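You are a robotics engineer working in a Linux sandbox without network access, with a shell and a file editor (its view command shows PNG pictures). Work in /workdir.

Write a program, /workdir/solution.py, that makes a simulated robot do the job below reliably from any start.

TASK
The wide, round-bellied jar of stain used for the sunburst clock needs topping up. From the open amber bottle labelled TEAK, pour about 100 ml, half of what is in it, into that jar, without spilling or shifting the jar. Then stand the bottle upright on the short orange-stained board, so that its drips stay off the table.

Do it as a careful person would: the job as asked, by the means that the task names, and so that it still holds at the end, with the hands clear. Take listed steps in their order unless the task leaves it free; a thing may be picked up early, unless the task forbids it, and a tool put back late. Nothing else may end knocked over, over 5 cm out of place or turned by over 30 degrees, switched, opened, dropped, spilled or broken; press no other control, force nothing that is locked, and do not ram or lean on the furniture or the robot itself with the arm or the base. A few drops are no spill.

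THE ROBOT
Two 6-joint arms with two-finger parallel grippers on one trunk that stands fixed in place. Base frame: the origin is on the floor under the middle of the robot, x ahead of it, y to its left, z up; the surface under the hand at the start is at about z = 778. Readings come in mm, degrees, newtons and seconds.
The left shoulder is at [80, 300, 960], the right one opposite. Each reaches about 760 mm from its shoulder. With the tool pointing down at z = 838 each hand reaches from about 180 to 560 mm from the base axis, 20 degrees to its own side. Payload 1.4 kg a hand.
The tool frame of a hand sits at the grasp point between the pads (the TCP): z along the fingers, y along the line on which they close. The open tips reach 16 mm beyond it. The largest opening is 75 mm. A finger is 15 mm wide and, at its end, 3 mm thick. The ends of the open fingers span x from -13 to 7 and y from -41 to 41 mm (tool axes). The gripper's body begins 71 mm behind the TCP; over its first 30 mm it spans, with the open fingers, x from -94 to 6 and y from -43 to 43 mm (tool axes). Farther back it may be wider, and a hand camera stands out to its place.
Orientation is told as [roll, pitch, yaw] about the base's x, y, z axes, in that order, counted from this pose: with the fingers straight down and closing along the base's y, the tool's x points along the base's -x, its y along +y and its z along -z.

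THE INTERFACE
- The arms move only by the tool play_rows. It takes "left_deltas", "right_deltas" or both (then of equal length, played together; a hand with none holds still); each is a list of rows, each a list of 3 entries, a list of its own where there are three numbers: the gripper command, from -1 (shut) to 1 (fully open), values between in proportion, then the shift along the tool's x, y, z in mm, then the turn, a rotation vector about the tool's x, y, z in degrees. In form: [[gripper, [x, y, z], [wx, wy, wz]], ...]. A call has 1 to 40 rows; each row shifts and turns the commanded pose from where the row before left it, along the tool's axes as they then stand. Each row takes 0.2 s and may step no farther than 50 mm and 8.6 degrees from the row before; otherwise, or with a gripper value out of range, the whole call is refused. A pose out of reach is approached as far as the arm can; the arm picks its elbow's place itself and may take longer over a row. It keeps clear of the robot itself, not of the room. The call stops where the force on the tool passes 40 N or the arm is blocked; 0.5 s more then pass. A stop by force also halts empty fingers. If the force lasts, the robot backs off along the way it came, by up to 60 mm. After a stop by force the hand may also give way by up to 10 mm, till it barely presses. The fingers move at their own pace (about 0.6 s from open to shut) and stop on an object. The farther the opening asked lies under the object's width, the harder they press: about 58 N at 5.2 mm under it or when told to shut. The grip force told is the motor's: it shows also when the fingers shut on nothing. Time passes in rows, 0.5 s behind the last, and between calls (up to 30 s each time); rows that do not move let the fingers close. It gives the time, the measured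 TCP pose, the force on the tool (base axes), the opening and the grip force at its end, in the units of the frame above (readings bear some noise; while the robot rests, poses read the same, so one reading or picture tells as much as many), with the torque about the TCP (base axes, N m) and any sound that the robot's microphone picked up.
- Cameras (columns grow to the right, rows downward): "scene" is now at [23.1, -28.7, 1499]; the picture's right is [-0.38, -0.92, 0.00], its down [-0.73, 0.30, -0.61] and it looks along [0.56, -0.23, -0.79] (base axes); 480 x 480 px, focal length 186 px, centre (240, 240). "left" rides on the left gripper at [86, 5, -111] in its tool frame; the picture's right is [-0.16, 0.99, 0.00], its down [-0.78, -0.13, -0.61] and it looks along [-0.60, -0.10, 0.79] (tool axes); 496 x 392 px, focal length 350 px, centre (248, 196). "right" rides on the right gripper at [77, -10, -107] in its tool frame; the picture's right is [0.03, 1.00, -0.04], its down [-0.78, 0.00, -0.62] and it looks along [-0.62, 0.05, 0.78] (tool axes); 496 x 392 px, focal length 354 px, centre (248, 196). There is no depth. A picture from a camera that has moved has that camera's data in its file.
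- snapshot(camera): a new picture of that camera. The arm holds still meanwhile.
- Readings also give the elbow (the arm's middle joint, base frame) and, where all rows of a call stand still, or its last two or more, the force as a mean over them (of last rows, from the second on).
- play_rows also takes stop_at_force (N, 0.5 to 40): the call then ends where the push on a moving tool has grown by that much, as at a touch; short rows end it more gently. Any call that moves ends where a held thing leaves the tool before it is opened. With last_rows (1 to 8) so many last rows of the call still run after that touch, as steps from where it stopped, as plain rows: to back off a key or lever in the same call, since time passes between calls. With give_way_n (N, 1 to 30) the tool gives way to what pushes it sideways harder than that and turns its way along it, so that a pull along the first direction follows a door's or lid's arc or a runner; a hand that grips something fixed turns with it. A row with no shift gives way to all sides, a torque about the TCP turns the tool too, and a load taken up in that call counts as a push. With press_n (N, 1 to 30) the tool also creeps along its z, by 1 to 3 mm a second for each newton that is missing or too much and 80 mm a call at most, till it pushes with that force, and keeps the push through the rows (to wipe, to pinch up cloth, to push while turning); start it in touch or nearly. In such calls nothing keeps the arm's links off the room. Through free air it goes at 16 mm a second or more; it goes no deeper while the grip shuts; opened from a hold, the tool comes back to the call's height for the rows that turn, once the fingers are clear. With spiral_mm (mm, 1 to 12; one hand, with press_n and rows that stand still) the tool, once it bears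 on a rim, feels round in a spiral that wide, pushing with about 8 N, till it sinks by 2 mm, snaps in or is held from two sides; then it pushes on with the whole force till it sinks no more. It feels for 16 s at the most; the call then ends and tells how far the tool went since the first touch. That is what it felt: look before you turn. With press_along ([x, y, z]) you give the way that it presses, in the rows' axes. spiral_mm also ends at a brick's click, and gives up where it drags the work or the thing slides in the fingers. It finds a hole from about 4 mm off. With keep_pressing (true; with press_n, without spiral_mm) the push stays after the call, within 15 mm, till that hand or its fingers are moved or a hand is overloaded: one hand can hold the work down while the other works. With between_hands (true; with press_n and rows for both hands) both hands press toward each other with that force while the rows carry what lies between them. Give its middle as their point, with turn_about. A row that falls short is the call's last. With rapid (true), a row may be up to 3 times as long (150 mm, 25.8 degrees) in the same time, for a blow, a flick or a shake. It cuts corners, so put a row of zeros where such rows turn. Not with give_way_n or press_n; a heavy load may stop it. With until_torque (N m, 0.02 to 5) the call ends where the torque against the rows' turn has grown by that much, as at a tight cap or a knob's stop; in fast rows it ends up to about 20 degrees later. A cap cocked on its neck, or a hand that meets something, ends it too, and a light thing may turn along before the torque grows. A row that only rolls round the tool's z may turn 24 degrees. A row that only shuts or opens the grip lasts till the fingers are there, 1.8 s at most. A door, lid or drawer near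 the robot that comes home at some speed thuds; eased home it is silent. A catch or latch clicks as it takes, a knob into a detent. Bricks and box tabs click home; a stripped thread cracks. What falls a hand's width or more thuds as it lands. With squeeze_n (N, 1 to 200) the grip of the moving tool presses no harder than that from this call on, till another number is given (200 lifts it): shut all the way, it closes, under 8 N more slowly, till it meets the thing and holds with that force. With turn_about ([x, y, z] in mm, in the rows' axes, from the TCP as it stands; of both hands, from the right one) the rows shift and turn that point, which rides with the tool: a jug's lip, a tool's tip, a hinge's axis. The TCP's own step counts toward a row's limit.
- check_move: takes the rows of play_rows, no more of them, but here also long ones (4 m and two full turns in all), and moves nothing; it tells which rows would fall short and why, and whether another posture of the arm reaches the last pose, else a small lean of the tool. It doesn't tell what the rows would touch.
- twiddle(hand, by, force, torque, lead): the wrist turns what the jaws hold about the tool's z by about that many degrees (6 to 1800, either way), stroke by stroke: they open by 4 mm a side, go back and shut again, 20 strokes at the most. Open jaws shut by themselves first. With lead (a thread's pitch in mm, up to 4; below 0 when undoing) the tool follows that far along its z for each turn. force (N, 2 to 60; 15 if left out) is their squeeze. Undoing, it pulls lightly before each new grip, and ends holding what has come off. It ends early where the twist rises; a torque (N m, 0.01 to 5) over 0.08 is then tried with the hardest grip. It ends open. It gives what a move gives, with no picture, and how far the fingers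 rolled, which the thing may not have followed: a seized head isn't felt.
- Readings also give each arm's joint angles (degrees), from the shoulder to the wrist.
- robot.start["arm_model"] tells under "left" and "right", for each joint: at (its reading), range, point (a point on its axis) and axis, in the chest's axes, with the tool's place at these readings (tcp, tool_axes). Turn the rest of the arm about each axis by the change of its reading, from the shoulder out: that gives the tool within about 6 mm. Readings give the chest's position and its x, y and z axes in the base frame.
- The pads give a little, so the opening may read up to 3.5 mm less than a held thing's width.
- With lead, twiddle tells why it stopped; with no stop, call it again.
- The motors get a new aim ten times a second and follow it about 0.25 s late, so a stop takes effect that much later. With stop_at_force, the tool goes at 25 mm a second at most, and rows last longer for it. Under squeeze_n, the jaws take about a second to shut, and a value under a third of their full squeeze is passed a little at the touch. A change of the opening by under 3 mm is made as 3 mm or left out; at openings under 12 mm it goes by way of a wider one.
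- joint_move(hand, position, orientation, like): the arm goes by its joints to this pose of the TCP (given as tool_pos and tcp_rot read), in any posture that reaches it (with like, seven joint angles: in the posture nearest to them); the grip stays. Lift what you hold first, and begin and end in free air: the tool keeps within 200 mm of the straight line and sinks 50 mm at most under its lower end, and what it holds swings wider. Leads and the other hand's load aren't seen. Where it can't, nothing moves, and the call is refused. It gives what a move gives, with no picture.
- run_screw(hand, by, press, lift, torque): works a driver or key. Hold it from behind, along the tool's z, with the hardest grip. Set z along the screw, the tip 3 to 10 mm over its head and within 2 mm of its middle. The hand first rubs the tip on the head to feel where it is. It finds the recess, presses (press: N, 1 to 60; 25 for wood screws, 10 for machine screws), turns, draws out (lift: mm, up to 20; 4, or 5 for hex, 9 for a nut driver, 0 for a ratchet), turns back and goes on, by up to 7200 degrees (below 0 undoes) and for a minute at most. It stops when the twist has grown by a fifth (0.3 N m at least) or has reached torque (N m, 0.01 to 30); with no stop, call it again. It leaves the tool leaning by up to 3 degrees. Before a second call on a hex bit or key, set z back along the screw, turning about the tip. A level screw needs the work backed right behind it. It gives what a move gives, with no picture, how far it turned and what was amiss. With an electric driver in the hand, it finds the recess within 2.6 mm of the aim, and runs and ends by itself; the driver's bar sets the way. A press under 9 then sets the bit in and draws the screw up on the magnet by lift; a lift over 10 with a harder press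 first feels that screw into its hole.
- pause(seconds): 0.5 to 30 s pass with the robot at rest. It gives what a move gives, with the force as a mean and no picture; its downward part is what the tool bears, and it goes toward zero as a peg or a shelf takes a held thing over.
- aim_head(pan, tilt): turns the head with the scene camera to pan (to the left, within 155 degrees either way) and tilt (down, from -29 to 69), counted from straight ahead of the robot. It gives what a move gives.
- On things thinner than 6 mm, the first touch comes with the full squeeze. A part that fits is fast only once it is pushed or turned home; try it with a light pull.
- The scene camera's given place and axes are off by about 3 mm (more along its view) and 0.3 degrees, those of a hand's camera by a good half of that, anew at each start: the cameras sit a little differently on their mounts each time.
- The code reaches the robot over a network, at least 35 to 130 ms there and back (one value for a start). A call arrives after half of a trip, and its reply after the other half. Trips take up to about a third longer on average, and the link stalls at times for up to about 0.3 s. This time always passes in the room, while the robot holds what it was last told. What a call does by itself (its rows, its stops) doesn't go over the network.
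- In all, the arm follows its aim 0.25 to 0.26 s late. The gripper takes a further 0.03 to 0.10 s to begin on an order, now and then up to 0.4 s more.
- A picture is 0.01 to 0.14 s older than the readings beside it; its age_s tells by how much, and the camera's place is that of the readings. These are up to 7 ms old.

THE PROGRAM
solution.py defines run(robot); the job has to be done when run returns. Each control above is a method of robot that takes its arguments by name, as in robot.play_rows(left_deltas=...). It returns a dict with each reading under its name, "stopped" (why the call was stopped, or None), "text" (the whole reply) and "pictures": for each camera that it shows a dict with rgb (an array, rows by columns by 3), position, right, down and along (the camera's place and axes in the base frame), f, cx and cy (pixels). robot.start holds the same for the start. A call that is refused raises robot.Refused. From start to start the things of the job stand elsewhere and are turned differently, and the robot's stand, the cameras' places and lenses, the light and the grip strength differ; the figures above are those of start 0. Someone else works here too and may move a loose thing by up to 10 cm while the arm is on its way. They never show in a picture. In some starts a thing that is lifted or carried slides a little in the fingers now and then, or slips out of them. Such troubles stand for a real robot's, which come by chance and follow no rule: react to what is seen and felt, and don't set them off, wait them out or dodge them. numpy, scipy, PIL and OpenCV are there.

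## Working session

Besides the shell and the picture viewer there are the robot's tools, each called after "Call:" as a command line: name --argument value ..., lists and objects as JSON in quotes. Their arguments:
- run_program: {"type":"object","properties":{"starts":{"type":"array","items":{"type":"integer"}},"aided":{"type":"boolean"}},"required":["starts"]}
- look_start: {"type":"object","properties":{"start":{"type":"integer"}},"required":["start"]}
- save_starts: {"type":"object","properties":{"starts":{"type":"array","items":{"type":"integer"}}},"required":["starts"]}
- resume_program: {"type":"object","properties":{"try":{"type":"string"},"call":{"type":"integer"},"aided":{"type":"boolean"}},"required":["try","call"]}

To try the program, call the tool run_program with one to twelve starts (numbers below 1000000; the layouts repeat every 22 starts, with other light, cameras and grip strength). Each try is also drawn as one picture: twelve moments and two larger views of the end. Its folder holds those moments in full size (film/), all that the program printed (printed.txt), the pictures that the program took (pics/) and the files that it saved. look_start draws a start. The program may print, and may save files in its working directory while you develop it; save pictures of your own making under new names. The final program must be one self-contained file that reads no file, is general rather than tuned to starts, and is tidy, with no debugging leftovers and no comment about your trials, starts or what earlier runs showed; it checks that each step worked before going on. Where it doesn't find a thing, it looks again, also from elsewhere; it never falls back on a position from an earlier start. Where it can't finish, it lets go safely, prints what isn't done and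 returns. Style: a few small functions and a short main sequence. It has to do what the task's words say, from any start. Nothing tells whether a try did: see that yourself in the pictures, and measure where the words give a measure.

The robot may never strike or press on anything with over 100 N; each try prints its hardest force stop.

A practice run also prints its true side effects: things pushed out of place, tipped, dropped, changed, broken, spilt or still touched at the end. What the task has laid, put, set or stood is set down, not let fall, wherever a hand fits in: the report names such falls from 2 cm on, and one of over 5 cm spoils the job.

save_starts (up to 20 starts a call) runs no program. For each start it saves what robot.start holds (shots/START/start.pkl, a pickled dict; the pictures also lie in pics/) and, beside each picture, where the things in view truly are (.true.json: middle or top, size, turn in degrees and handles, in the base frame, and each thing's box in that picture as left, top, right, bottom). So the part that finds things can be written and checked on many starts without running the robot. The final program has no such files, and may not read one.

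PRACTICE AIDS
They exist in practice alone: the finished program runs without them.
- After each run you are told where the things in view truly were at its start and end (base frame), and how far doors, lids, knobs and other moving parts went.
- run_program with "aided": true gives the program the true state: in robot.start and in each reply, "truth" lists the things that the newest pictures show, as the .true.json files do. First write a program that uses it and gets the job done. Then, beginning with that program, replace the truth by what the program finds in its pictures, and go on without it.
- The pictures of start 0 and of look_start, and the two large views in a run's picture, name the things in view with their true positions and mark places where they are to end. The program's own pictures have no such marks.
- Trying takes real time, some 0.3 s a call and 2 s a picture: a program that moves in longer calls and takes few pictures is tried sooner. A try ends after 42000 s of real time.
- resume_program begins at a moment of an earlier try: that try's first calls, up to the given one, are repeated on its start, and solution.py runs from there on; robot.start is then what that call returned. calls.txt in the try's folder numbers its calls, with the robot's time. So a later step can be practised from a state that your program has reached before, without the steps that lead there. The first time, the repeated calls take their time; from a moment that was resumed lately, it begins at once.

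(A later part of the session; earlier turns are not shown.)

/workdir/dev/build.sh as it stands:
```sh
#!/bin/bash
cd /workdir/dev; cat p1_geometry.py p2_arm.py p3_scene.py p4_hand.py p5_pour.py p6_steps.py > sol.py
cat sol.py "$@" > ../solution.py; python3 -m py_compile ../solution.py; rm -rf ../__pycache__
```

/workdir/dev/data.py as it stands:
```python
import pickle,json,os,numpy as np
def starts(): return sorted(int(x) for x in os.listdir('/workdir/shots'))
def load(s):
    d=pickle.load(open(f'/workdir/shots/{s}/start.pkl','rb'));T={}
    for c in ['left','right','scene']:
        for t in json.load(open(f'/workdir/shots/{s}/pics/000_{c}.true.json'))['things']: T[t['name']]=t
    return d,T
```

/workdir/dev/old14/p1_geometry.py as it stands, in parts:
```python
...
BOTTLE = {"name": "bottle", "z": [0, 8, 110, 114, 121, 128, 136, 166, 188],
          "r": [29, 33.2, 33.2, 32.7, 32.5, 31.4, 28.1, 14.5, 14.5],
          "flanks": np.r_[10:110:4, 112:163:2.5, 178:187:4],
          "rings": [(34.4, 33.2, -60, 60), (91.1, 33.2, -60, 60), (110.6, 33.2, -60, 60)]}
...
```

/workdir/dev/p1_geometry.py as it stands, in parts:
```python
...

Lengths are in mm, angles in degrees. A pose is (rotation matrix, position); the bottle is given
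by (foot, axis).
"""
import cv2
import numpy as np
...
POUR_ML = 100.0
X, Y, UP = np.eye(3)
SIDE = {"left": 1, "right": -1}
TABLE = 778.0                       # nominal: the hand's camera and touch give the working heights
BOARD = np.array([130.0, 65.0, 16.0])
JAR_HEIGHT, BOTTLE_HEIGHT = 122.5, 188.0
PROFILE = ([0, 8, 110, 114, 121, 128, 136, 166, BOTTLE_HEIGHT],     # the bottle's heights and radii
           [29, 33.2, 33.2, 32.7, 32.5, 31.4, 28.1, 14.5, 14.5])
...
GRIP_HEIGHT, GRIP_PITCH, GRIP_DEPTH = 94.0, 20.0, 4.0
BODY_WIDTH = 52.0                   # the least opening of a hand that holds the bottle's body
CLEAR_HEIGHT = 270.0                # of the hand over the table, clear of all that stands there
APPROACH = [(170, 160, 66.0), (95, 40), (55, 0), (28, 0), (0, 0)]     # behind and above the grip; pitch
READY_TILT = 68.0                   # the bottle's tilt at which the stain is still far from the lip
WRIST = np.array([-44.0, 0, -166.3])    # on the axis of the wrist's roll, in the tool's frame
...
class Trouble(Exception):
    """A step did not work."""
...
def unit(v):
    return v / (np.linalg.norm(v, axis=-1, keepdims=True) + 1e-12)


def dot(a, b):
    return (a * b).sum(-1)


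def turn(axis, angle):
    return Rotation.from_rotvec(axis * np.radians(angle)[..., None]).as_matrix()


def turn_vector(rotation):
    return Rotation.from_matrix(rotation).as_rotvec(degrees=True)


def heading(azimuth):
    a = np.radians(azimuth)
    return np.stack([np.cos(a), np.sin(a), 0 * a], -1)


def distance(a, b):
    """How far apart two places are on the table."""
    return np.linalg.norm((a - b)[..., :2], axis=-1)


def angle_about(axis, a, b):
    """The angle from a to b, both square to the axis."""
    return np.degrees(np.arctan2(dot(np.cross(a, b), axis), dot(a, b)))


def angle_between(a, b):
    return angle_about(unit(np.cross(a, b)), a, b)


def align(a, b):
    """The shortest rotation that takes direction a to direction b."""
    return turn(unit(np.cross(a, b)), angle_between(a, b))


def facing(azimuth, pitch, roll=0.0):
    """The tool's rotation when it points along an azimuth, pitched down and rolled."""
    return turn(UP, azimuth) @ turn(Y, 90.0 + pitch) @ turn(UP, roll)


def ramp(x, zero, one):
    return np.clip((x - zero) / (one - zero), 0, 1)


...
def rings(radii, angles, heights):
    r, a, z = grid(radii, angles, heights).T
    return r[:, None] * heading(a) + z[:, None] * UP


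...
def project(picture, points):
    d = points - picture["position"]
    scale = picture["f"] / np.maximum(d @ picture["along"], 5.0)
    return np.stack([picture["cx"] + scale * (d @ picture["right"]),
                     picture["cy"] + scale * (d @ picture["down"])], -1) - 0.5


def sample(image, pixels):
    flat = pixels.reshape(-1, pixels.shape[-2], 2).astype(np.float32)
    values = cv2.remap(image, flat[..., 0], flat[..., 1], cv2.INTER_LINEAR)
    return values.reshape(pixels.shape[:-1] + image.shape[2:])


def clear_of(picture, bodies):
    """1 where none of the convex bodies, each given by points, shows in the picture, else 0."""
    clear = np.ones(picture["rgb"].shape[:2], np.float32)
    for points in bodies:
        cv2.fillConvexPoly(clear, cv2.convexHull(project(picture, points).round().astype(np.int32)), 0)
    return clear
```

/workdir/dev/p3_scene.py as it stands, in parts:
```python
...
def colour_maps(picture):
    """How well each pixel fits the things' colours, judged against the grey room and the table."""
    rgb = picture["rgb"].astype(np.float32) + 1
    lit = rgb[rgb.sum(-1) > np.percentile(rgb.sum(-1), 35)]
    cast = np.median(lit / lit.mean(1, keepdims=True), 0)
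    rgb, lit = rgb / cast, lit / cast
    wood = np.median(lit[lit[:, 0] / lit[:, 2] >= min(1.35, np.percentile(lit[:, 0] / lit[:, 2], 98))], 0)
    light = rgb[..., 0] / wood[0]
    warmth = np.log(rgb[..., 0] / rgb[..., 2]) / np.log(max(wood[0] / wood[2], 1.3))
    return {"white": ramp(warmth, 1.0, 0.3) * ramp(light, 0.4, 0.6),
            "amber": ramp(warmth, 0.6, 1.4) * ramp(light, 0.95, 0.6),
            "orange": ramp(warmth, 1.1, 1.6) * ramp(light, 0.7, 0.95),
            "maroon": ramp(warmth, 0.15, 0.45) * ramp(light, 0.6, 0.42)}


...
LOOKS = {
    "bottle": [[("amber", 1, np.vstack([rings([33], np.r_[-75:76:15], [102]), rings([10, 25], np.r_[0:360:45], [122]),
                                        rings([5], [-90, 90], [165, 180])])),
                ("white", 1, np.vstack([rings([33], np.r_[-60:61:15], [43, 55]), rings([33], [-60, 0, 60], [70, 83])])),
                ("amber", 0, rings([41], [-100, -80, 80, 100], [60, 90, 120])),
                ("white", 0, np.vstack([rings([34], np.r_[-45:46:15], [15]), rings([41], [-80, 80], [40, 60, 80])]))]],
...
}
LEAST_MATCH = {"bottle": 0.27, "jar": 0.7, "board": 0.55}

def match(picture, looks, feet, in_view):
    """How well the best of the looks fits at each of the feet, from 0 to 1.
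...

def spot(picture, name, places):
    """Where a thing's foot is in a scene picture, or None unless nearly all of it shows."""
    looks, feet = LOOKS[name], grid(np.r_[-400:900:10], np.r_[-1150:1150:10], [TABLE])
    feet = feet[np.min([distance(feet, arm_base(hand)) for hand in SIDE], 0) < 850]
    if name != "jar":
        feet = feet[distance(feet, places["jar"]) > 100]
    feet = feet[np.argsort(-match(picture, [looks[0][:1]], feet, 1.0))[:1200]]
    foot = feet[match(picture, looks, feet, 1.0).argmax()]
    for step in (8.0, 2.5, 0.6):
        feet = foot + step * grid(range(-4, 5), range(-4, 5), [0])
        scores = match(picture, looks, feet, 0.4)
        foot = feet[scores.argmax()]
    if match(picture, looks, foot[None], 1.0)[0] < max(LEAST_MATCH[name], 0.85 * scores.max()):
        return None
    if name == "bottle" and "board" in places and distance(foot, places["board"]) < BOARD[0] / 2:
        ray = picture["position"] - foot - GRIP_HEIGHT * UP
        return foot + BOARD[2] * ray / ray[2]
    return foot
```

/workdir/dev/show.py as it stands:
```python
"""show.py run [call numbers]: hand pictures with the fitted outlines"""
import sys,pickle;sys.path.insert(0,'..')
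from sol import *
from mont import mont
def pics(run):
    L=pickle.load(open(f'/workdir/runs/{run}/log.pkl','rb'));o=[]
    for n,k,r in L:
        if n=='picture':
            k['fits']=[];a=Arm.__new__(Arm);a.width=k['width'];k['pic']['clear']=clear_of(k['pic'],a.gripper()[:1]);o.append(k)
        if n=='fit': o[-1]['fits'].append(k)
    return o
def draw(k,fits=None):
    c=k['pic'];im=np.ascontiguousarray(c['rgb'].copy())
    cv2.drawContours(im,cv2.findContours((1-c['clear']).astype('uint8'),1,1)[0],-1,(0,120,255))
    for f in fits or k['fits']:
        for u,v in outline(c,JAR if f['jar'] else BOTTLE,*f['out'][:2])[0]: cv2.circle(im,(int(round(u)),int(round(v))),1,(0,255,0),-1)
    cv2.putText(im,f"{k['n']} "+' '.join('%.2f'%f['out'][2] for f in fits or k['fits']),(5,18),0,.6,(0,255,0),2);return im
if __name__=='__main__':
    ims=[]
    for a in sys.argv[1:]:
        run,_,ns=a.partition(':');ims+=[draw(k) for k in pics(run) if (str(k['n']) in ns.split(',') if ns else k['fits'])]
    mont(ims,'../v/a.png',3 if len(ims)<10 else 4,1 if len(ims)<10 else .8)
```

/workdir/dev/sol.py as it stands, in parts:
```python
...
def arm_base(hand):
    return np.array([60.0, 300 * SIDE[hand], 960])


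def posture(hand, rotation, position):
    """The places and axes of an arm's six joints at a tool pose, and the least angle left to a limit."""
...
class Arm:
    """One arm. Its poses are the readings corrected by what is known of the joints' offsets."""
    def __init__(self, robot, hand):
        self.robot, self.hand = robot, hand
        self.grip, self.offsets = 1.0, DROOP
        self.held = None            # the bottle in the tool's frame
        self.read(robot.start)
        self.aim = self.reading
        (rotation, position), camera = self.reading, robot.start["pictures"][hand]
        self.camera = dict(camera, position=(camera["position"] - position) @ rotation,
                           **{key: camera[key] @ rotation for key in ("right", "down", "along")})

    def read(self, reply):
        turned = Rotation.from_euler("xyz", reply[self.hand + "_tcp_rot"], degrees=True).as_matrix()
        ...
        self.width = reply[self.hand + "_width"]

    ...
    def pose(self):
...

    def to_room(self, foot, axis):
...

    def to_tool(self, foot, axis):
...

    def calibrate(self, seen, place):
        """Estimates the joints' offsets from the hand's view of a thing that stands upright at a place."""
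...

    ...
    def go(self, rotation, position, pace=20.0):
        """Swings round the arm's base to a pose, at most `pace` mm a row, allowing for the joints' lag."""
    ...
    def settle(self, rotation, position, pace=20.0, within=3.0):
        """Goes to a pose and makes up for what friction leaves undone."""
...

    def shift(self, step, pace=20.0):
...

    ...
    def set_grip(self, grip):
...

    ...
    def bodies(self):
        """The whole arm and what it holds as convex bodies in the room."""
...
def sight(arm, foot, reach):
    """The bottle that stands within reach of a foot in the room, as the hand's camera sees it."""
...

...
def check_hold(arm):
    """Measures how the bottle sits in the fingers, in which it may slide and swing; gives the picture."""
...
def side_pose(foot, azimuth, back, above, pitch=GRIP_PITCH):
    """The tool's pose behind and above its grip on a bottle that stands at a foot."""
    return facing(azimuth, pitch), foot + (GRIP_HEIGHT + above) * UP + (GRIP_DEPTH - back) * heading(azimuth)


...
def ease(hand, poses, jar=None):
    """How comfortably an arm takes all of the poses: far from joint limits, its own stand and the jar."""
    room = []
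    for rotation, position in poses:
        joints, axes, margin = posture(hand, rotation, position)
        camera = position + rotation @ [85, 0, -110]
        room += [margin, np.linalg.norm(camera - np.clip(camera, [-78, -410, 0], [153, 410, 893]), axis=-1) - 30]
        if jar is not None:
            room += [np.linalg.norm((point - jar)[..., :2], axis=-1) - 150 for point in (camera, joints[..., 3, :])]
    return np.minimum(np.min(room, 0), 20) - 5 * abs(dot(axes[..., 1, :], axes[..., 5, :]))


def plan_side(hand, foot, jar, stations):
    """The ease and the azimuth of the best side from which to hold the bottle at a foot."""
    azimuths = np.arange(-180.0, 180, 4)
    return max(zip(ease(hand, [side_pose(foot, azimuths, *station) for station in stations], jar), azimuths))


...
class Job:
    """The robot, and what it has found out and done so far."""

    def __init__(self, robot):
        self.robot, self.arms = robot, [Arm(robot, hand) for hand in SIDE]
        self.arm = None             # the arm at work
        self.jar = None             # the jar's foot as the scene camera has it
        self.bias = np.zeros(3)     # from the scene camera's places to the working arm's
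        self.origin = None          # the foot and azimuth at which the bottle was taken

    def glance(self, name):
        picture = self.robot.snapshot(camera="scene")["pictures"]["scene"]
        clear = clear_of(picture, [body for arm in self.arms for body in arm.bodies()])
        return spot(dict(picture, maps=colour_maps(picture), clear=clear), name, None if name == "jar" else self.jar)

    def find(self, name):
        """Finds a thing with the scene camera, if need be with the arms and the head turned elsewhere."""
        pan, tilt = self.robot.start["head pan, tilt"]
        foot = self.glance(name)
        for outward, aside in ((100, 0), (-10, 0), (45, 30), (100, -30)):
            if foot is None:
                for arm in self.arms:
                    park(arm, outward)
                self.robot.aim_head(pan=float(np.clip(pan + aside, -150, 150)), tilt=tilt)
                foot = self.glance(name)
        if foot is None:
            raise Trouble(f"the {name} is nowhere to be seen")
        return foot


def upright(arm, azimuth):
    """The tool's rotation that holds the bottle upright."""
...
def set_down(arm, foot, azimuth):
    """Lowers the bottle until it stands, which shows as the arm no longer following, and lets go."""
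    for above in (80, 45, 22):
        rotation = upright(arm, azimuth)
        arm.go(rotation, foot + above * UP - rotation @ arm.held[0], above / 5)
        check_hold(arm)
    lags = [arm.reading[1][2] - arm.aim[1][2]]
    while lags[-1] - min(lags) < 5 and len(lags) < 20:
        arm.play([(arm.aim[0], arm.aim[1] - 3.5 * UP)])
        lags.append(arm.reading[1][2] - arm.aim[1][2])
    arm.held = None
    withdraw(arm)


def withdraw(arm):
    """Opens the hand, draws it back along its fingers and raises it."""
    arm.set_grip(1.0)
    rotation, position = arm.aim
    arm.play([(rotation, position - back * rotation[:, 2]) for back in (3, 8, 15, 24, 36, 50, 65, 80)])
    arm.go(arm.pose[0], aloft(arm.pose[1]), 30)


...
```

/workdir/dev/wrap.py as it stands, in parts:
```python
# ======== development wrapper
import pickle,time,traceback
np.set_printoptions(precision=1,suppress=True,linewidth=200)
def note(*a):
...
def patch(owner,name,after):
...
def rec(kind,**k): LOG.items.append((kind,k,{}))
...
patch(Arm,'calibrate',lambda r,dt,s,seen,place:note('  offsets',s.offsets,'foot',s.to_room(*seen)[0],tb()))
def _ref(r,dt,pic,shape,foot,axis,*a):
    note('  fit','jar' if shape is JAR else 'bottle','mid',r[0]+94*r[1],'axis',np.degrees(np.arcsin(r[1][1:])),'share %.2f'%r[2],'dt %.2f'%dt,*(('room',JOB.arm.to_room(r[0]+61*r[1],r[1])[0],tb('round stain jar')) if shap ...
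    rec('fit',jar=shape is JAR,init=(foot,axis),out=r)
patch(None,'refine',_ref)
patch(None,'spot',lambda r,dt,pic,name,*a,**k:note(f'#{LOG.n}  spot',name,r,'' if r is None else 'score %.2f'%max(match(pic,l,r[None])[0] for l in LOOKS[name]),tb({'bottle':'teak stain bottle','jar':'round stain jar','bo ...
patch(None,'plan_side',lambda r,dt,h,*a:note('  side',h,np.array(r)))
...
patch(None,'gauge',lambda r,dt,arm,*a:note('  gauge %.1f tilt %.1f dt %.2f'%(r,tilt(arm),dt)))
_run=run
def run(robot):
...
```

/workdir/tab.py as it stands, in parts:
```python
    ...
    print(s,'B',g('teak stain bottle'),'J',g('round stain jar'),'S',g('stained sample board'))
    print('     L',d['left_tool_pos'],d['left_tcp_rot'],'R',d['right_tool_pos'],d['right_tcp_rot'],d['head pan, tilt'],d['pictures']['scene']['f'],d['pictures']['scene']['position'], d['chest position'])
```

```bash
cd /workdir/dev && python3 - <<'E'
s=open('p3_scene.py').read()
s=s.replace('''"white": ramp(warmth, 1.0, 0.3) * ramp(light, 0.4, 0.6),
''','''"white": ramp(warmth, 1.1, 0.55) * ramp(light, 0.4, 0.6),
            "dark": ramp(light, 0.85, 0.55),
''')
s=s.replace('''("amber", 0, rings([41], [-100, -80, 80, 100], [60, 90, 120])),''','''("dark", 1, rings([33], np.r_[-45:46:15], [16])),''')
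s=s.replace('"bottle": 0.27','"bottle": 0.32')
s=s.replace('''    if name != "jar":
        feet = feet[distance(feet, places["jar"]) > 100]
''','')
s=s.replace('def spot(picture, name, places):','def spot(picture, name, board=None):')
s=s.replace('''"board" in places and distance(foot, places["board"]) <''','''board is not None and distance(foot, board) <''')
open('p3_scene.py','w').write(s)
E
cat > p5_pour.py <<'E'


def gauge(arm, least, most):
    """The ml in the tilted bottle, from where the stain's light surface meets its dark side above the label."""
    picture = check_hold(arm)
    (foot, axis), up = arm.held, UP @ arm.pose[0]
    rise = unit(up - (up @ axis) * axis)
    near = np.cross(axis, rise)
    near *= np.sign(near @ (picture["position"] - foot))
    z = np.arange(3.5, BOTTLE_HEIGHT)
    heights = (np.arange(-25, 8, 0.1)[:, None] - (z - 120) * (up @ axis)) / (up @ rise)
    bore = np.interp(z, *PROFILE) - 1.5
    wetted = 2 * np.arccos(np.clip(-heights / bore, -1, 1))
    volumes = (wetted - np.sin(wetted)) @ bore ** 2 / 2000
    shown = (z > 112) & (z < 134)
    z, heights = z[shown], heights[:, shown]
    widths = np.sqrt(np.maximum(np.interp(z, [123, 140], [27, 19]) ** 2 - heights ** 2, 0))
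    edges = foot + z[:, None] * axis + heights[..., None] * rise + widths[..., None] * near
    light = sample(np.log(picture["rgb"][..., 1].astype(np.float32) + 5), project(picture, edges))
    steps = np.median(gaussian_filter1d(light, 4, axis=0, order=1), 1)
    return volumes[np.argmax(steps - (volumes < least) - (volumes > most))]
E
cat > p6_steps.py <<'E'


# ---------------------------------------------------------------- choosing the hand and its directions

def side_pose(foot, azimuth, back, above, pitch=GRIP_PITCH):
    """The tool's pose behind and above its grip on a bottle that stands at a foot."""
    return facing(azimuth, pitch), foot + (GRIP_HEIGHT + above) * UP + (GRIP_DEPTH - back) * heading(azimuth)


def stream(foot, axis):
    """The point just beyond the bottle's lip under which the stain lands."""
    return foot + (BOTTLE_HEIGHT + 13) * axis


def pouring_pose(target, held, azimuth, sense, roll):
    """The pose from which a roll of the wrist alone lays the bottle level with its stream at a target."""
    level, rotation = facing(azimuth, 4.0, sense * 90.0), facing(azimuth, 4.0, sense * roll)
    return rotation, target - level @ stream(*held) * [1, 1, 0] + (level - rotation) @ WRIST


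def over_mouth(hand, jar):
    """The target over a jar's mouth: its middle or, at the end of the arm's reach, its near half."""
    nearer = np.clip(distance(jar, arm_base(hand)) - 722, 0, 20) * unit((jar - arm_base(hand)) * [1, 1, 0])
    return jar - nearer + (JAR_HEIGHT + 82) * UP


def ease(hand, poses, jar=None):
    """How comfortably an arm takes all of the poses: far from joint limits, its own stand and the jar."""
    room = []
    for rotation, position in poses:
        joints, axes, margin = posture(hand, rotation, position)
        camera = position + rotation @ [85, 0, -110]
        room += [margin, np.linalg.norm(camera - np.clip(camera, [-78, -410, 0], [153, 410, 893]), axis=-1) - 30]
        if jar is not None:
            room += [distance(point, jar) - 150 for point in (camera, joints[..., 3, :])]
    return np.minimum(np.min(room, 0), 20) - 5 * abs(dot(axes[..., 1, :], axes[..., 5, :]))


def plan_side(hand, foot, jar, stations):
    """The ease and the azimuth of the best side from which to hold the bottle at a foot."""
    azimuths = np.arange(-180.0, 180, 4)
    return max(zip(ease(hand, [side_pose(foot, azimuths, *station) for station in stations], jar), azimuths))


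def plan_pour(hand, jar, eye):
    """The merit, azimuth and sense of roll of the best way to pour: at ease, with the jar in the eye's view."""
    azimuths, plans = np.arange(-180.0, 180, 4), []
    axis = turn(Y, -GRIP_PITCH) @ -X
    for sense in (1, -1):
        poses = [pouring_pose(over_mouth(hand, jar) + 40 * UP, (-GRIP_HEIGHT * axis, axis), azimuths, sense, roll)
                 for roll in (READY_TILT, 97.0)]
        links = posture(hand, *poses[0])[0][:, 2:]
        hidden = ramp(angle_between(links - eye, jar + 60 * UP - eye).min(1), 9, 3)
        plans.append((*max(zip(ease(hand, poses) - 8 * hidden, azimuths)), sense))
    return max(plans)


# ---------------------------------------------------------------- moves

def aloft(position):
    return np.r_[position[:2], TABLE + CLEAR_HEIGHT]


def tilt(arm):
    return angle_between(arm.to_room(*arm.held)[1], UP)


def carriage(arm, azimuth):
    """The tool's rotation for travel: with the bottle upright or, if empty, with the camera raised."""
    if not arm.held:
        return facing(azimuth, 55.0)
    rotation = facing(azimuth, GRIP_PITCH)
    return align(rotation @ arm.held[1], UP) @ rotation


def rise(arm):
    rotation, position = arm.pose
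    arm.go(carriage(arm, angle_about(UP, Y, rotation[:, 1])), aloft(position), 14 if arm.held else 30)


def park(arm, outward):
    """Stretches an arm out, clear of the table, at an angle outward from straight ahead."""
    azimuth = float(SIDE[arm.hand] * outward)
    rotation = carriage(arm, azimuth)
    arm.go(rotation, aloft(arm_base(arm.hand) + 430 * heading(azimuth) - rotation @ WRIST), 18 if arm.held else 30)


def hover(arm, foot, azimuth, above):
    """Brings the upright bottle to a height above a foot."""
    rotation = carriage(arm, azimuth)
    arm.go(rotation, foot + above * UP - rotation @ arm.held[0], min(above / 5, 16))


def set_down(arm):
    """Lowers the bottle until it stands, which shows as the arm no longer following, and lets go."""
    lags = [arm.reading[1][2] - arm.aim[1][2]]
    while lags[-1] - min(lags) < 5 and len(lags) < 20:
        arm.play([(arm.aim[0], arm.aim[1] - 3.5 * UP)])
        lags.append(arm.reading[1][2] - arm.aim[1][2])
    withdraw(arm)


def withdraw(arm):
    """Opens the hand, draws it back along its fingers and raises it."""
    arm.held = None
    arm.set_grip(1.0)
    rotation, position = arm.aim
    if position[2] < TABLE + BOTTLE_HEIGHT + 40:
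        arm.play([(rotation, position - back * rotation[:, 2]) for back in (3, 8, 15, 24, 36, 50, 65, 80)])
    rise(arm)


# ---------------------------------------------------------------- the job

class Job:
    """The robot, and what it has found out and done so far."""

    def __init__(self, robot):
        self.robot, self.arms = robot, [Arm(robot, hand) for hand in SIDE]
        self.arm = self.arms[0]             # the arm at work
        self.pan, self.tilt = robot.start["head pan, tilt"]
        self.aside = (115, -10) if abs(self.pan) < 35 else (-10, 125)     # where the arms hide least
        self.places, self.views = {}, {}    # each thing's foot as the scene camera has it, and that picture
        self.bias = np.zeros(3)             # from the scene camera's places to the working arm's
        self.origin = None                  # the foot and azimuth at which the bottle was taken
        self.full, self.left = None, 2 * POUR_ML     # the ml in the bottle at first and now

    def mask(self, picture):
        return clear_of(picture, [body for arm in self.arms for body in arm.bodies()])

    def view(self):
        picture = self.robot.snapshot(camera="scene")["pictures"]["scene"]
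        return dict(picture, maps=colour_maps(picture), clear=self.mask(picture))

    def lookouts(self):
        """Scene pictures: first as the robot stands, then with the arms and the head turned elsewhere."""
        yield self.view()
        for stance, pan, nod in ((0, 0, self.tilt), (1, 0, self.tilt), (0, 30, 58.0), (0, -30, 58.0)):
            for arm in self.arms:
                park(arm, self.aside[stance])
            self.robot.aim_head(pan=float(np.clip(self.pan + pan, -150, 150)), tilt=nod)
            yield self.view()

    def find(self, name):
        for picture in self.lookouts():
            foot = spot(picture, name, self.places.get("board"))
            if foot is not None:
                self.places[name], self.views[name] = foot, picture
                return foot
        raise Trouble(f"the {name} is nowhere to be seen")

    def confirm(self, name):
        """Checks, as far as the arms leave it in view, that a thing is still where it was found."""
        then, now = self.views[name], self.view()
        before, after = (match(picture, LOOKS[name], self.places[name][None], 0.4)[0]
                         for picture in (dict(then, clear=self.mask(then)), now))
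        if after < 0.7 * before - 0.08:
            raise Trouble(f"the {name} has been moved")


def choose_arm(job, bottle, jar):
    """Sets the arm to work that is best placed both to take the bottle and to pour; parks the other."""
    def merit(arm):
        eases = [plan_side(arm.hand, bottle, jar, APPROACH)[0], plan_pour(arm.hand, jar, job.views["jar"]["position"])[0]]
        return min(eases) + 0.2 * sum(eases)

    idle, job.arm = sorted(job.arms, key=merit)
    park(idle, job.aside[0])
    return job.arm


def take_bottle(job):
    """Closes in on the bottle under the hand's camera, grips it round the body and lifts it."""
    earlier = job.places.get("bottle", np.zeros(3))
    jar, bottle = job.find("jar"), job.find("bottle")
    arm = choose_arm(job, bottle, jar)
    foot, azimuth = bottle, plan_side(arm.hand, bottle, jar, APPROACH)[1]
    for station, pace, reach in zip(APPROACH, (30, 24, 14, 8, 6), (45, 25, 15, 10, 10)):
        arm.settle(*side_pose(foot, azimuth, *station), pace, pace / 3)
        job.confirm("bottle")
        seen = sight(arm, foot, reach)
        arm.calibrate(seen, bottle)
        foot = arm.to_room(*seen)[0]
    if distance(foot, bottle) > 13 and distance(bottle, earlier) > 6:
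        raise Trouble("the cameras disagree about where the bottle stands")
    job.bias, job.origin = foot - bottle, (foot, azimuth)
    arm.set_grip(-1.0)
    arm.held = seen
    check_hold(arm)
    arm.shift(40 * UP, 5)
    check_hold(arm)
    rise(arm)


def aim_lip(job):
    """Brings the tilted bottle's lip over the jar; gives the stream's target and the sense of roll."""
    arm, jar = job.arm, job.find("jar") + job.bias
    _, azimuth, sense = plan_pour(arm.hand, jar, job.views["jar"]["position"])
    target = over_mouth(arm.hand, jar)
    arm.go(carriage(arm, azimuth), aloft(pouring_pose(target, arm.held, azimuth, sense, READY_TILT)[1] - 40 * heading(azimuth)), 16)
    for _ in range(3):
        rotation, position = pouring_pose(target, arm.held, azimuth, sense, READY_TILT)
        arm.go(rotation, position + 25 * UP, 12)
        check_hold(arm)
        if distance(pouring_pose(target, arm.held, azimuth, sense, READY_TILT)[1], arm.pose[1]) < 9:
            break
    for _ in range(6):
        low = position[2] - arm.pose[1][2]
        if abs(low + 1) > 4:
            arm.play([(arm.aim[0], arm.aim[1] + share * low * UP) for share in (0.3, 0.7, 1)])
    return target, sense


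def pour(job, target, sense):
    """Tips the bottle step by step, gauging what is left in it, until enough has run out."""
    arm, amounts = job.arm, []
    brim = 100.0 - job.left / 15        # about the tilt at which the stain begins to run
    for short in (8.5, 6, 4.5, 3.5, 2.5):
        arm.roll(sense * (brim - short - tilt(arm)))
        amounts.append(gauge(arm, job.left - 70, job.left + 70))
    job.left = np.median(amounts[1:])
    job.full = job.full or job.left
    job.confirm("jar")
    for _ in range(40):
        if distance(stream(*arm.to_room(*arm.held)), target) > 18:
            raise Trouble("the bottle's lip is not over the middle of the jar")
        if job.full - job.left > POUR_ML - 13 or tilt(arm) > 97:      # the rest runs out on the way back
            break
        arm.roll(sense * 0.7)
        job.left = gauge(arm, job.left - 30, job.left + 15)
    arm.roll(-sense * 6.0, 3.1)
    arm.read(job.robot.pause(seconds=1.0))
    job.left = gauge(arm, job.left - 35, job.left + 15)


def right_bottle(arm):
    """Rolls a tipped bottle back over the jar, then raises it upright."""
    if tilt(arm) > READY_TILT:
        arm.roll(np.sign(arm.pose[0][2, 1]) * (READY_TILT - tilt(arm)))
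    if tilt(arm) > 30:
        azimuth = angle_about(UP, X, arm.pose[0][:, 2])
        arm.shift(30 * UP, 8)
        arm.go(carriage(arm, azimuth), aloft(arm.pose[1] - 40 * heading(azimuth)), 16)
    else:
        rise(arm)


def top_up_jar(job):
    def short():
        return job.full is None or job.full - job.left < POUR_ML - 13

    if short():
        if not job.arm.held:
            take_bottle(job)
        pour(job, *aim_lip(job))
        right_bottle(job.arm)
    if short():
        raise Trouble(f"only {job.full - job.left:.0f} ml have run out")


def stand_on_board(job):
    if not job.arm.held:
        take_bottle(job)
    arm, board = job.arm, job.find("board")
    azimuth = plan_side(arm.hand, board, job.places["jar"], APPROACH[1:])[1]
    for above in (160, 80, 45, 22):
        hover(arm, board + job.bias + BOARD[2] * UP, azimuth, above)
        job.confirm("board")
        check_hold(arm)
    set_down(arm)
    park(arm, job.aside[0])
    if distance(job.find("bottle"), board) > 20:
        raise Trouble("the bottle does not stand on the middle of the board")


def put_back(job):
    """Stands the bottle where it was taken."""
    for above in (175, 80, 35):
        hover(job.arm, *job.origin, above)
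    set_down(job.arm)


def recover(job):
    """Brings the working hand clear of the table, with the bottle upright if it still has it by the body."""
    arm = job.arm
    if arm.held:
        arm.read(job.robot.pause(seconds=1.0))
    if arm.held and arm.width > BODY_WIDTH:
        right_bottle(arm)
    elif arm.held and arm.width > 15 and arm.pose[1][2] > job.origin[0][2] + BOTTLE_HEIGHT - 10:     # by the neck
        arm.held = arm.to_tool(arm.pose[1] - (BOTTLE_HEIGHT - 15) * UP, UP)
        put_back(job)
    else:
        withdraw(arm)


def attempt(job, step, tries=5):
    """Does a step; after a trouble it gets clear and begins the step anew."""
    for left in reversed(range(tries)):
        try:
            return step(job)
        except Trouble as trouble:
            recover(job)
            if not left:
                raise
            print(f"Trying again: {trouble}.")


def run(robot):
    job, undone = Job(robot), ["pouring the stain into the jar", "standing the bottle on the board"]
    try:
        for arm in job.arms:
            rise(arm)
        for step in (top_up_jar, stand_on_board):
            attempt(job, step)
            undone.pop(0)
        print(f"Poured {job.full - job.left:.0f} of {job.full:.0f} ml; the bottle stands on the board.")
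    except Trouble as trouble:
        print(f"Not done: {' and '.join(undone)}, as {trouble}.")
        if job.arm.held:
            with suppress(Trouble):
                put_back(job)
E
sed -i 's/^import cv2/from contextlib import suppress\n\nimport cv2/' p1_geometry.py
python3 - <<'E'
s=open('/workdir/dev/wrap.py').read()
i=s.index('def _ref');j=s.index("patch(None,'refine'")
s=s[:i]+'''def _ref(r,dt,pic,foot,axis,*a):
    note('  fit mid',r[0]+94*r[1],'axis',np.degrees(np.arcsin(r[1][1:])),'share %.2f'%r[2])
    rec('fit',init=(foot,axis),out=r)
'''+s[j:]
s=s.replace("max(match(pic,l,r[None])[0] for l in LOOKS[name])","match(pic,LOOKS[name],r[None],1)[0]")
s=s.replace("_run=run",'''def _view(r,dt,s):
    global VIEW;VIEW=r
patch(Job,'view',_view)
_confirm=Job.confirm
def confirm(s,name):
    try: _confirm(s,name)
    finally: note(f'#{LOG.n}  confirm',name,*['%.2f'%match(p,LOOKS[name],s.places[name][None],.4)[0] for p in (s.views[name],dict(s.views[name],clear=s.mask(s.views[name])),VIEW)])
Job.confirm=confirm
_recover=recover
def recover(job):
    note('TROUBLE',sys.exc_info()[1]);_recover(job)
_run=run''').replace('import pickle,','import sys,pickle,')
open('/workdir/dev/wrap.py','w').write(s)
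s=open('/workdir/dev/show.py').read()
s=s.replace("JAR if f['jar'] else BOTTLE,","")
open('/workdir/dev/show.py','w').write(s)
E
./build.sh wrap.py
cat > t18.py <<'E'
"""dry run of the motion sequence on an ideal robot: joint margins and visibility"""
from sol import *
import sol,sys
from data import *
np.set_printoptions(precision=0,suppress=True,linewidth=200)
NAMES={'jar':'round stain jar','bottle':'teak stain bottle','board':'stained sample board'}
class Fake:
    def __init__(s,d): s.start=d
    def snapshot(s,camera): return s.start
def play(self,aims):
    for a in aims:
        step=np.linalg.norm(a[1]-self.aim[1]),np.linalg.norm(turn_vector(a[0]@self.aim[0].T));assert step[0]<50 and step[1]<8.6,step
        self.aim=a
    self.reading=self.aim;M.append(min(posture(self.hand,a[0],a[1]+(22*UP if self.held else 0))[2] for a in aims))
Arm.play=play
def vis(job,n,f):
    p=job.robot.start['pictures']['scene'];p=dict(p,clear=job.mask(p));one=np.ones((480,480),np.float32);p['maps']={1:one}
    return 100*match(p,[[(1,1,pts) for _,_,pts in LOOKS[n][0]]],f[None],1.)[0]
def m():
    r=min(M);M.clear();return r
rng=np.random.default_rng(int(sys.argv[1]));J=float(sys.argv[2])
for s in range(22):
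    d,T=load(s);job=Job(Fake(d));M=[];o=[];v=[]
    tr={n:np.r_[T[k]['centre'][:2],TABLE]+(n!='jar')*J*heading(rng.uniform(0,360)) for n,k in NAMES.items()};job.views['jar']=d['pictures']['scene']
    for a in job.arms: rise(a)
    o.append(m());v0=np.array([vis(job,n,tr[n]) for n in tr]);keep=[a.aim for a in job.arms];vs=[]
    for k in (0,1):
        for a in job.arms: park(a,job.aside[k])
        vs.append(np.array([vis(job,n,tr[n]) for n in tr]))
    o.append(m())
    for a,k in zip(job.arms,keep): a.aim=a.reading=k
    arm=choose_arm(job,tr['bottle'],tr['jar']);az=plan_side(arm.hand,tr['bottle'],tr['jar'],APPROACH)[1]
    for st in APPROACH: arm.go(*side_pose(tr['bottle'],az,*st),30)
    o.append(m());arm.held=arm.to_tool(tr['bottle'],UP);arm.width=60;rise(arm);o.append(m());v.append(vis(job,'jar',tr['jar']))
    job.find=lambda n:tr[n];sol.check_hold=lambda a:0
    t,sense=aim_lip(job);arm.roll(sense*16.);v.append(vis(job,'jar',tr['jar']));arm.roll(sense*12.);miss=distance(stream(*arm.to_room(*arm.held)),t);o.append(m());right_bottle(arm);o.append(m());v.append(vis(job,'board',tr['board']))
    e,az=plan_side(arm.hand,tr['board'],tr['jar'],APPROACH[1:])
    for h in (160,80,22): hover(arm,tr['board']+16*UP,az,h);v.append(vis(job,'board',tr['board']))
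    o.append(m());withdraw(arm);o.append(m());park(arm,job.aside[0]);o.append(m())
    print(s,arm.hand[0],sense,'margins',np.array(o),'vis',v0,*vs,np.array(v),'miss %.0f'%miss,'board ease %.0f'%e)
E
python3 t18.py 0 0
```

```text
0 l 1 margins [27. 26. 21. 39. 22. 24. 27. 27. 26.] vis [100. 100. 100.] [100. 100. 100.] [100. 100. 100.] [ 19.  75. 100.  79.  36.  22.] miss 1 board ease 17
1 l 1 margins [29. 26. 26. 46. 14. 14. 14. 21. 21.] vis [100. 100. 100.] [100. 100. 100.] [100. 100. 100.] [ 49.  71. 100.  78.  36.  23.] miss 1 board ease 15
2 l 1 margins [28. 26. 25. 51. 15. 15. 15. 26. 26.] vis [100. 100. 100.] [100. 100. 100.] [100. 100. 100.] [  0.  79. 100.  91.  38.  21.] miss 1 board ease 18
3 l -1 margins [29. 23. 15. 24. 21. 23. 24. 17. 17.] vis [11.  0. 38.] [100. 100. 100.] [ 30. 100.   0.] [ 40.  35. 100.  86.  46.  26.] miss 1 board ease 12
4 l 1 margins [28. 26. 20. 38. 22. 24. 25. 25. 26.] vis [100. 100. 100.] [100. 100. 100.] [100. 100. 100.] [ 52.  79. 100.  79.  36.  20.] miss 1 board ease 17
5 l 1 margins [ 7.  7.  7. 44. 21. 21. 22. 26. 26.] vis [100. 100.  15.] [ 13.   0. 100.] [100. 100. 100.] [ 0. 63.  0.  0.  0.  4.] miss 1 board ease 16
6 r 1 margins [28. 23. 20. 32. 21. 23. 33. 24. 26.] vis [25.  4.  0.] [100. 100. 100.] [ 55.   0. 100.] [ 0. 37.  0.  0.  0.  0.] miss 1 board ease 17
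7 l 1 margins [ 29.  26.  24.  54. -16. -16. -16.  27.  26.] vis [100. 100. 100.] [100. 100. 100.] [100. 100. 100.] [  2.  70. 100. 100.  41.  24.] miss 1 board ease 17
8 l 1 margins [28. 26. 25. 51. 22. 24. 30. 27. 26.] vis [100. 100. 100.] [100. 100. 100.] [100. 100. 100.] [  0.  79. 100.  96.  39.  23.] miss 1 board ease 17
9 r -1 margins [ 28.  26.  20.  34. -16. -16. -16.  26.  26.] vis [100. 100. 100.] [100. 100. 100.] [100. 100. 100.] [100.  70. 100.  69.  30.  17.] miss 1 board ease 18
10 l 1 margins [28. 26. 20. 36. 22. 24. 26. 15. 15.] vis [100. 100. 100.] [100. 100. 100.] [100. 100. 100.] [  0.  75. 100.  71.  35.  21.] miss 1 board ease 14
11 l 1 margins [ 28.  26.  26.  46. -16. -16. -16.  26.  26.] vis [100. 100. 100.] [100. 100. 100.] [100. 100. 100.] [ 40.  60. 100.  95.  39.  21.] miss 1 board ease 19
12 r -1 margins [ 28.  26.  21.  40. -16. -16. -16.  35.  26.] vis [100. 100. 100.] [100. 100. 100.] [100. 100. 100.] [100.  75. 100.  96.  35.  17.] miss 1 board ease 20
13 r -1 margins [ 28.  26.  20.  41. -16. -16. -16.  29.  26.] vis [100. 100. 100.] [100. 100. 100.] [100. 100. 100.] [100.  60. 100.  81.  32.  15.] miss 1 board ease 20
14 l 1 margins [ 28.  26.  22.  49. -16. -16. -16.  21.  21.] vis [100. 100. 100.] [100. 100. 100.] [100. 100. 100.] [ 48.  81. 100.  71.  35.  21.] miss 1 board ease 15
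15 r -1 margins [ 28.  26.  18.  30. -16. -16. -16.  30.  26.] vis [100. 100. 100.] [100. 100. 100.] [100. 100. 100.] [ 52.  73. 100.  89.  31.  15.] miss 1 board ease 20
16 l 1 margins [ 28.  26.  25.  52. -16. -16. -16.  23.  23.] vis [100. 100. 100.] [100. 100. 100.] [100. 100. 100.] [  6.  76. 100.  97.  39.  24.] miss 1 board ease 16
17 r -1 margins [ 29.  26.  20.  39. -16. -16. -16.  32.  26.] vis [100. 100. 100.] [100. 100. 100.] [100. 100. 100.] [100.  59. 100.  77.  30.  16.] miss 1 board ease 20
18 r -1 margins [29. 26. 19. 32. 22. 24. 35. 27. 26.] vis [100. 100. 100.] [100. 100. 100.] [100. 100. 100.] [100.  70. 100.  88.  36.  21.] miss 1 board ease 17
19 l 1 margins [ 28.  26.  20.  43. -16. -16. -16.  31.  26.] vis [100. 100. 100.] [100. 100. 100.] [100. 100. 100.] [  2.  60. 100. 100.  44.  22.] miss 1 board ease 20
20 l 1 margins [28. 26. 26. 48. 22. 24. 31. 25. 25.] vis [100. 100. 100.] [100. 100. 100.] [100. 100. 100.] [  0.  77. 100.  82.  37.  23.] miss 1 board ease 16
21 l 1 margins [ 28.  26.  19.  42. -16. -16. -16.  26.  26.] vis [100. 100. 100.] [100. 100. 100.] [100. 100. 100.] [  9.  60. 100.  86.  38.  22.] miss 1 board ease 17
```

```bash
cd /workdir/dev && python3 - <<'E'
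from data import *
print([(s,load(s)[0]['head pan, tilt'],load(s)[0]['left_tool_pos'],load(s)[0]['left_tcp_rot']) for s in starts() if s%22 in (3,5,6)])
s=open('p6_steps.py').read()
s=s.replace('(115, -10) if abs(self.pan) < 35 else (-10, 125)','(120, -10) if abs(self.pan) < 55 else (-10, 120)')
s=s.replace('''        self.places, self.views = {}, {}    # each thing's foot as the scene camera has it, and that picture
''','''        self.eye = robot.start["pictures"]["scene"]["position"]
        self.places, self.views = {}, {}    # each thing's foot as the scene camera has it, and that picture
        self.steady = {}                    # whether a thing was found twice running at the same place
''')
s=s.replace('job.views["jar"]["position"]','job.eye')
old=s[s.index('    def find(self'):s.index('def choose_arm')]
s=s.replace(old,'''    def find(self, name):
        """A thing's foot; it is looked for unless a picture of it still holds."""
        if name in self.views:
            return self.places[name]
        for picture in self.lookouts():
            foot = spot(picture, name, self.places.get("board"))
            if foot is not None:
                self.steady[name] = name in self.places and distance(foot, self.places[name]) < 7
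                self.places[name], self.views[name] = foot, picture
                return foot
        raise Trouble(f"the {name} is nowhere to be seen")

    def confirm(self, name):
        """Checks, as far as the arms leave it in view, that a thing is still where it was found."""
        then, now = self.views[name], self.view()
        before, after = (match(picture, LOOKS[name], self.places[name][None], 0.4)[0]
                         for picture in (dict(then, clear=self.mask(then)), now))
        if after < (0.5 if self.steady[name] else 0.85) * before - 0.1:
            raise Trouble(f"the {name} seems to have been moved")


''')
s=s.replace('''    earlier = job.places.get("bottle", np.zeros(3))
''','').replace('and distance(bottle, earlier) > 6:','and not job.steady["bottle"]:')
s=s.replace('''    arm.set_grip(-1.0)
''','''    del job.views["bottle"]
    arm.set_grip(-1.0)
''')
s=s.replace('''    arm = job.arm
    if arm.held:
        arm.read(''','''    arm = job.arm
    job.views.clear()
    if arm.held:
        arm.read(''')
s=s.replace('''def hover(arm''','''def stand_off(arm, position, azimuth, sense):
    """Holds the bottle upright behind and beside a pouring position."""
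    arm.go(carriage(arm, azimuth), aloft(position - 120 * heading(azimuth - 25 * sense)), 16)


def hover(arm''')
s=s.replace('''    arm.go(carriage(arm, azimuth), aloft(pouring_pose(target, arm.held, azimuth, sense, READY_TILT)[1] - 40 * heading(azimuth)), 16)
''','''    stand_off(arm, pouring_pose(target, arm.held, azimuth, sense, READY_TILT)[1], azimuth, sense)
    job.confirm("jar")
    check_hold(arm)
''')
old=s[s.index('def right_bottle'):s.index('def top_up_jar')]
s=s.replace(old,'''def right_bottle(arm):
    """Rolls a tipped bottle back while its lip is still over the jar, then raises it upright."""
    sense = np.sign(arm.pose[0][2, 1])
    if tilt(arm) > READY_TILT:
        arm.roll(sense * (READY_TILT - tilt(arm)))
    if tilt(arm) > 30:
        stand_off(arm, arm.pose[1], angle_about(UP, X, arm.pose[0][:, 2]), sense)
    else:
        rise(arm)


''')
open('p6_steps.py','w').write(s)
s=open('t18.py').read()
s=s.replace("job.views['jar']=d['pictures']['scene']","job.confirm=lambda n:(v.append(vis(job,n,tr[n])),o.append(m()))").replace("o.append(m());v.append(vis(job,'jar',tr['jar']))","o.append(m())")
s=s.replace("'board ease %.0f'%e","'board ease %.0f'%e,np.array([plan_pour(h,tr['jar'],job.eye) for h in SIDE]).ravel()")
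open('t18.py','w').write(s)
E
./build.sh wrap.py; python3 t18.py 0 0
```

```text
[(3, [66.6, 48.8], [399.8, 301.1, 885.8], [0.4, -0.7, -0.3]), (5, [46.1, 50.6], [188.1, 627.9, 882.1], [0.4, 0.5, 0.2]), (6, [-79.9, 35.7], [397.1, 298.2, 885.0], [-0.4, -0.1, -0.5]), (25, [70.5, 51.0], [399.1, 300.2, 884.9], [0.3, -0.5, -0.5]), (27, [46.5, 43.0], [188.1, 627.8, 882.8], [0.4, 0.5, 0.2]), (28, [-72.1, 35.9], [397.4, 301.6, 884.8], [0.4, -0.1, -0.3]), (47, [77.6, 46.5], [399.4, 302.2, 885.1], [0.4, -0.6, -0.2]), (49, [64.1, 36.1], [188.1, 628.0, 883.0], [0.4, 0.5, 0.2]), (50, [-83.6, 50.8], [397.1, 302.3, 885.1], [0.4, -0.1, -0.2]), (69, [78.1, 50.4], [400.0, 302.2, 885.9], [0.4, -0.8, -0.1]), (72, [-79.0, 40.4], [397.4, 298.1, 884.9], [-0.4, -0.1, -0.5])]
0 l 1 margins [27. 26. 21. 39. 53. 22. 24. 35. 27. 26.] vis [100. 100. 100.] [100. 100. 100.] [100. 100. 100.] [100.  75. 100.  79.  36.  22.] miss 1 board ease 17 [ 20. -20.   1.  20.  24.  -1.]
1 l 1 margins [29. 26. 26. 46. 45. 22. 24. 29. 21. 21.] vis [100. 100. 100.] [100. 100. 100.] [100. 100. 100.] [100.  71. 100.  78.  36.  23.] miss 1 board ease 15 [ 20. -24.   1.  20.  20.  -1.]
2 l 1 margins [28. 26. 25. 51. 44. 22. 24. 40. 26. 26.] vis [100. 100. 100.] [100. 100. 100.] [100. 100. 100.] [100.  79. 100.  91.  38.  21.] miss 1 board ease 18 [ 20. -24.   1.  20.  20.  -1.]
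3 l -1 margins [29. 26. 15. 24. 47. 21. 23. 24. 17. 17.] vis [11.  0. 38.] [100. 100. 100.] [ 16. 100.   0.] [100.  35. 100.  86.  46.  26.] miss 1 board ease 12 [ 15.  92.  -1. -19. 112.  -1.]
4 l 1 margins [28. 26. 20. 38. 50. 22. 24. 38. 25. 26.] vis [100. 100. 100.] [100. 100. 100.] [100. 100. 100.] [100.  79. 100.  79.  36.  20.] miss 1 board ease 17 [ 20. -20.   1.  20.  24.  -1.]
5 l 1 margins [ 7.  7.  7. 44. 41. 21. 23. 32. 26. 26.] vis [100. 100.  15.] [100. 100. 100.] [ 13.   0. 100.] [100.  63.   0.   0.   0.   4.] miss 1 board ease 16 [ 16.  40.   1. -18.  80.  -1.]
6 r 1 margins [28. 26. 20. 32. 43. 21. 23. 33. 24. 26.] vis [25.  4.  0.] [100. 100. 100.] [ 34.   0. 100.] [100.  37.   0.   0.   0.   0.] miss 1 board ease 17 [ -19. -108.    1.   14.  -88.    1.]
7 l 1 margins [29. 26. 24. 54. 32. 15. 18. 32. 27. 26.] vis [100. 100. 100.] [100. 100. 100.] [100. 100. 100.] [100.  70. 100. 100.  41.  24.] miss 1 board ease 17 [ 19. -16.   1.  13.   8.  -1.]
8 l 1 margins [28. 26. 25. 51. 54. 22. 24. 35. 27. 26.] vis [100. 100. 100.] [100. 100. 100.] [100. 100. 100.] [100.  79. 100.  96.  39.  23.] miss 1 board ease 17 [ 20. -16.   1.  20.  28.  -1.]
9 r -1 margins [28. 26. 20. 34. 32. 18. 21. 32. 26. 26.] vis [100. 100. 100.] [100. 100. 100.] [100. 100. 100.] [100.  70. 100.  69.  30.  17.] miss 1 board ease 18 [ 20. -16.   1.  20.  24.  -1.]
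10 l 1 margins [28. 26. 20. 36. 52. 22. 24. 26. 15. 15.] vis [100. 100. 100.] [100. 100. 100.] [100. 100. 100.] [100.  75. 100.  71.  35.  21.] miss 1 board ease 14 [ 20. -16.   1.  19.  24.  -1.]
11 l 1 margins [28. 26. 26. 46. 37. 13. 16. 38. 26. 26.] vis [100. 100. 100.] [100. 100. 100.] [100. 100. 100.] [100.  60. 100.  95.  39.  21.] miss 1 board ease 19 [ 14. -12.   1.  20.  20.  -1.]
12 r -1 margins [28. 26. 21. 40. 34. 22. 24. 34. 35. 26.] vis [100. 100. 100.] [100. 100. 100.] [100. 100. 100.] [100.  75. 100.  96.  35.  17.] miss 1 board ease 20 [ 15. -12.   1.  20.  20.  -1.]
13 r -1 margins [28. 26. 20. 41. 37. 12. 16. 38. 29. 26.] vis [100. 100. 100.] [100. 100. 100.] [100. 100. 100.] [100.  60. 100.  81.  32.  15.] miss 1 board ease 20 [ 20. -16.   1.  13.  12.  -1.]
14 l 1 margins [28. 26. 22. 49. 33. 22. 24. 27. 21. 21.] vis [100. 100. 100.] [100. 100. 100.] [100. 100. 100.] [100.  81. 100.  71.  35.  21.] miss 1 board ease 15 [ 20. -24.   1.  20.  20.  -1.]
15 r -1 margins [28. 26. 18. 30. 30. 19. 22. 30. 30. 26.] vis [100. 100. 100.] [100. 100. 100.] [100. 100. 100.] [100.  73. 100.  89.  31.  15.] miss 1 board ease 20 [  4. -12.   1.  20.  16.  -1.]
16 l 1 margins [28. 26. 25. 52. 37. 22. 24. 29. 23. 23.] vis [100. 100. 100.] [100. 100. 100.] [100. 100. 100.] [100.  76. 100.  97.  39.  24.] miss 1 board ease 16 [ 20. -16.   1.  13.  12.  -1.]
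17 r -1 margins [29. 26. 20. 39. 37. 12. 16. 37. 32. 26.] vis [100. 100. 100.] [100. 100. 100.] [100. 100. 100.] [100.  59. 100.  77.  30.  16.] miss 1 board ease 20 [ 20. -16.   1.  14.  16.  -1.]
18 r -1 margins [29. 26. 19. 32. 55. 22. 24. 35. 27. 26.] vis [100. 100. 100.] [100. 100. 100.] [100. 100. 100.] [100.  70. 100.  88.  36.  21.] miss 1 board ease 17 [ 20. -24.   1.  20.  24.  -1.]
19 l 1 margins [28. 26. 20. 43. 38. 13. 16. 38. 31. 26.] vis [100. 100. 100.] [100. 100. 100.] [100. 100. 100.] [100.  60. 100. 100.  44.  22.] miss 1 board ease 20 [ 14. -12.   1.  20.  16.  -1.]
20 l 1 margins [28. 26. 26. 48. 55. 22. 24. 31. 25. 25.] vis [100. 100. 100.] [100. 100. 100.] [100. 100. 100.] [100.  77. 100.  82.  37.  23.] miss 1 board ease 16 [ 20. -20.   1.  20.  28.  -1.]
21 l 1 margins [28. 26. 19. 42. 37. 12. 16. 38. 26. 26.] vis [100. 100. 100.] [100. 100. 100.] [100. 100. 100.] [100.  60. 100.  86.  38.  22.] miss 1 board ease 17 [13. -8.  1. 13.  8. -1.]
```

```bash
cd /workdir/dev && for i in 1 2 3 4 5 6; do python3 t18.py $i 100; done | python3 -c "
import sys,re
for l in sys.stdin:
    A=[[float(x) for x in a.split()] for a in re.findall(r'\[(.*?)\]',l)]
    if min(A[0][2:])<5 or min(max(t) for t in zip(*A[1:4]))<95: print(l.split('miss')[0],l.split('board')[1][:9])
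"
```

```text
15 l 1 margins [28. 26. 20. 35. 33.  0.  6. 32. 22. 23.] vis [100. 100. 100.] [100. 100. 100.] [100. 100. 100.] [100.  60. 100. 100.  43.  24.]   ease 16 
5 l 1 margins [ 7.  7.  7. 47. 41. 21. 23. 22. 14. 15.] vis [100. 100.   0.] [100. 100.  83.] [13.  0. 87.] [100.  63.   0.   0.   0.   0.]   ease 9 [
14 r -1 margins [ 28.  26.   8.  15.  42.  22.  24.  41.  27. -31.] vis [100. 100. 100.] [100. 100. 100.] [100. 100. 100.] [100.  73. 100.  45.  22.  12.]   ease 18 
17 r -1 margins [ 29.  26.  18.  32.  37.  12.  16.  37.  22. -31.] vis [100. 100. 100.] [100. 100. 100.] [100. 100. 100.] [100.  59. 100.  89.  31.  13.]   ease 20 
3 l -1 margins [29. 26.  1.  5. 41. 21. 23. 34. 25. 26.] vis [11.  0. 26.] [100. 100. 100.] [ 16. 100.   0.] [100.  35. 100. 100.  65.  27.]   ease 17 
7 r -1 margins [ 29.  26.  20.  38.  39.  13.  17.  39. -16. -16.] vis [100. 100. 100.] [100. 100. 100.] [100. 100. 100.] [100.  60. 100. 100.  50.  21.]   ease 20 
8 r -1 margins [28. 26. 24. 44. 30. 21. 24. 30.  2.  2.] vis [100. 100. 100.] [100. 100. 100.] [100. 100. 100.] [100.  70. 100. 100.  35.  14.]   ease 20 
10 l 1 margins [28. 26. 26. 47. 52. 22. 24. 12.  2. 10.] vis [100. 100. 100.] [100. 100. 100.] [100. 100. 100.] [100.  75. 100.  46.  26.  19.]   ease -18
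12 r -1 margins [ 28.  26.  20.  39.  34.  22.  24.  34. -16. -16.] vis [100. 100. 100.] [100. 100. 100.] [100. 100. 100.] [100.  75. 100. 100.  41.  16.]   ease 20 
16 r -1 margins [ 28.  26.  20.  40.  37.  12.  16.  32. -16. -16.] vis [100. 100. 100.] [100. 100. 100.] [100. 100. 100.] [100.  60. 100. 100.  41.  17.]   ease 20 
3 l -1 margins [ 29.  26.  21.  38.  51.  21.  23.   3. -10.  18.] vis [11.  0.  2.] [100. 100. 100.] [ 16. 100.   0.] [100.  35.  35.  10.   6.   3.]   ease -32
10 r -1 margins [ 28.  26.  22.  39.  32.  15.  18.  32.  34. -30.] vis [100. 100. 100.] [100. 100. 100.] [100. 100. 100.] [100.  69. 100.  43.  18.  11.]   ease 18 
```

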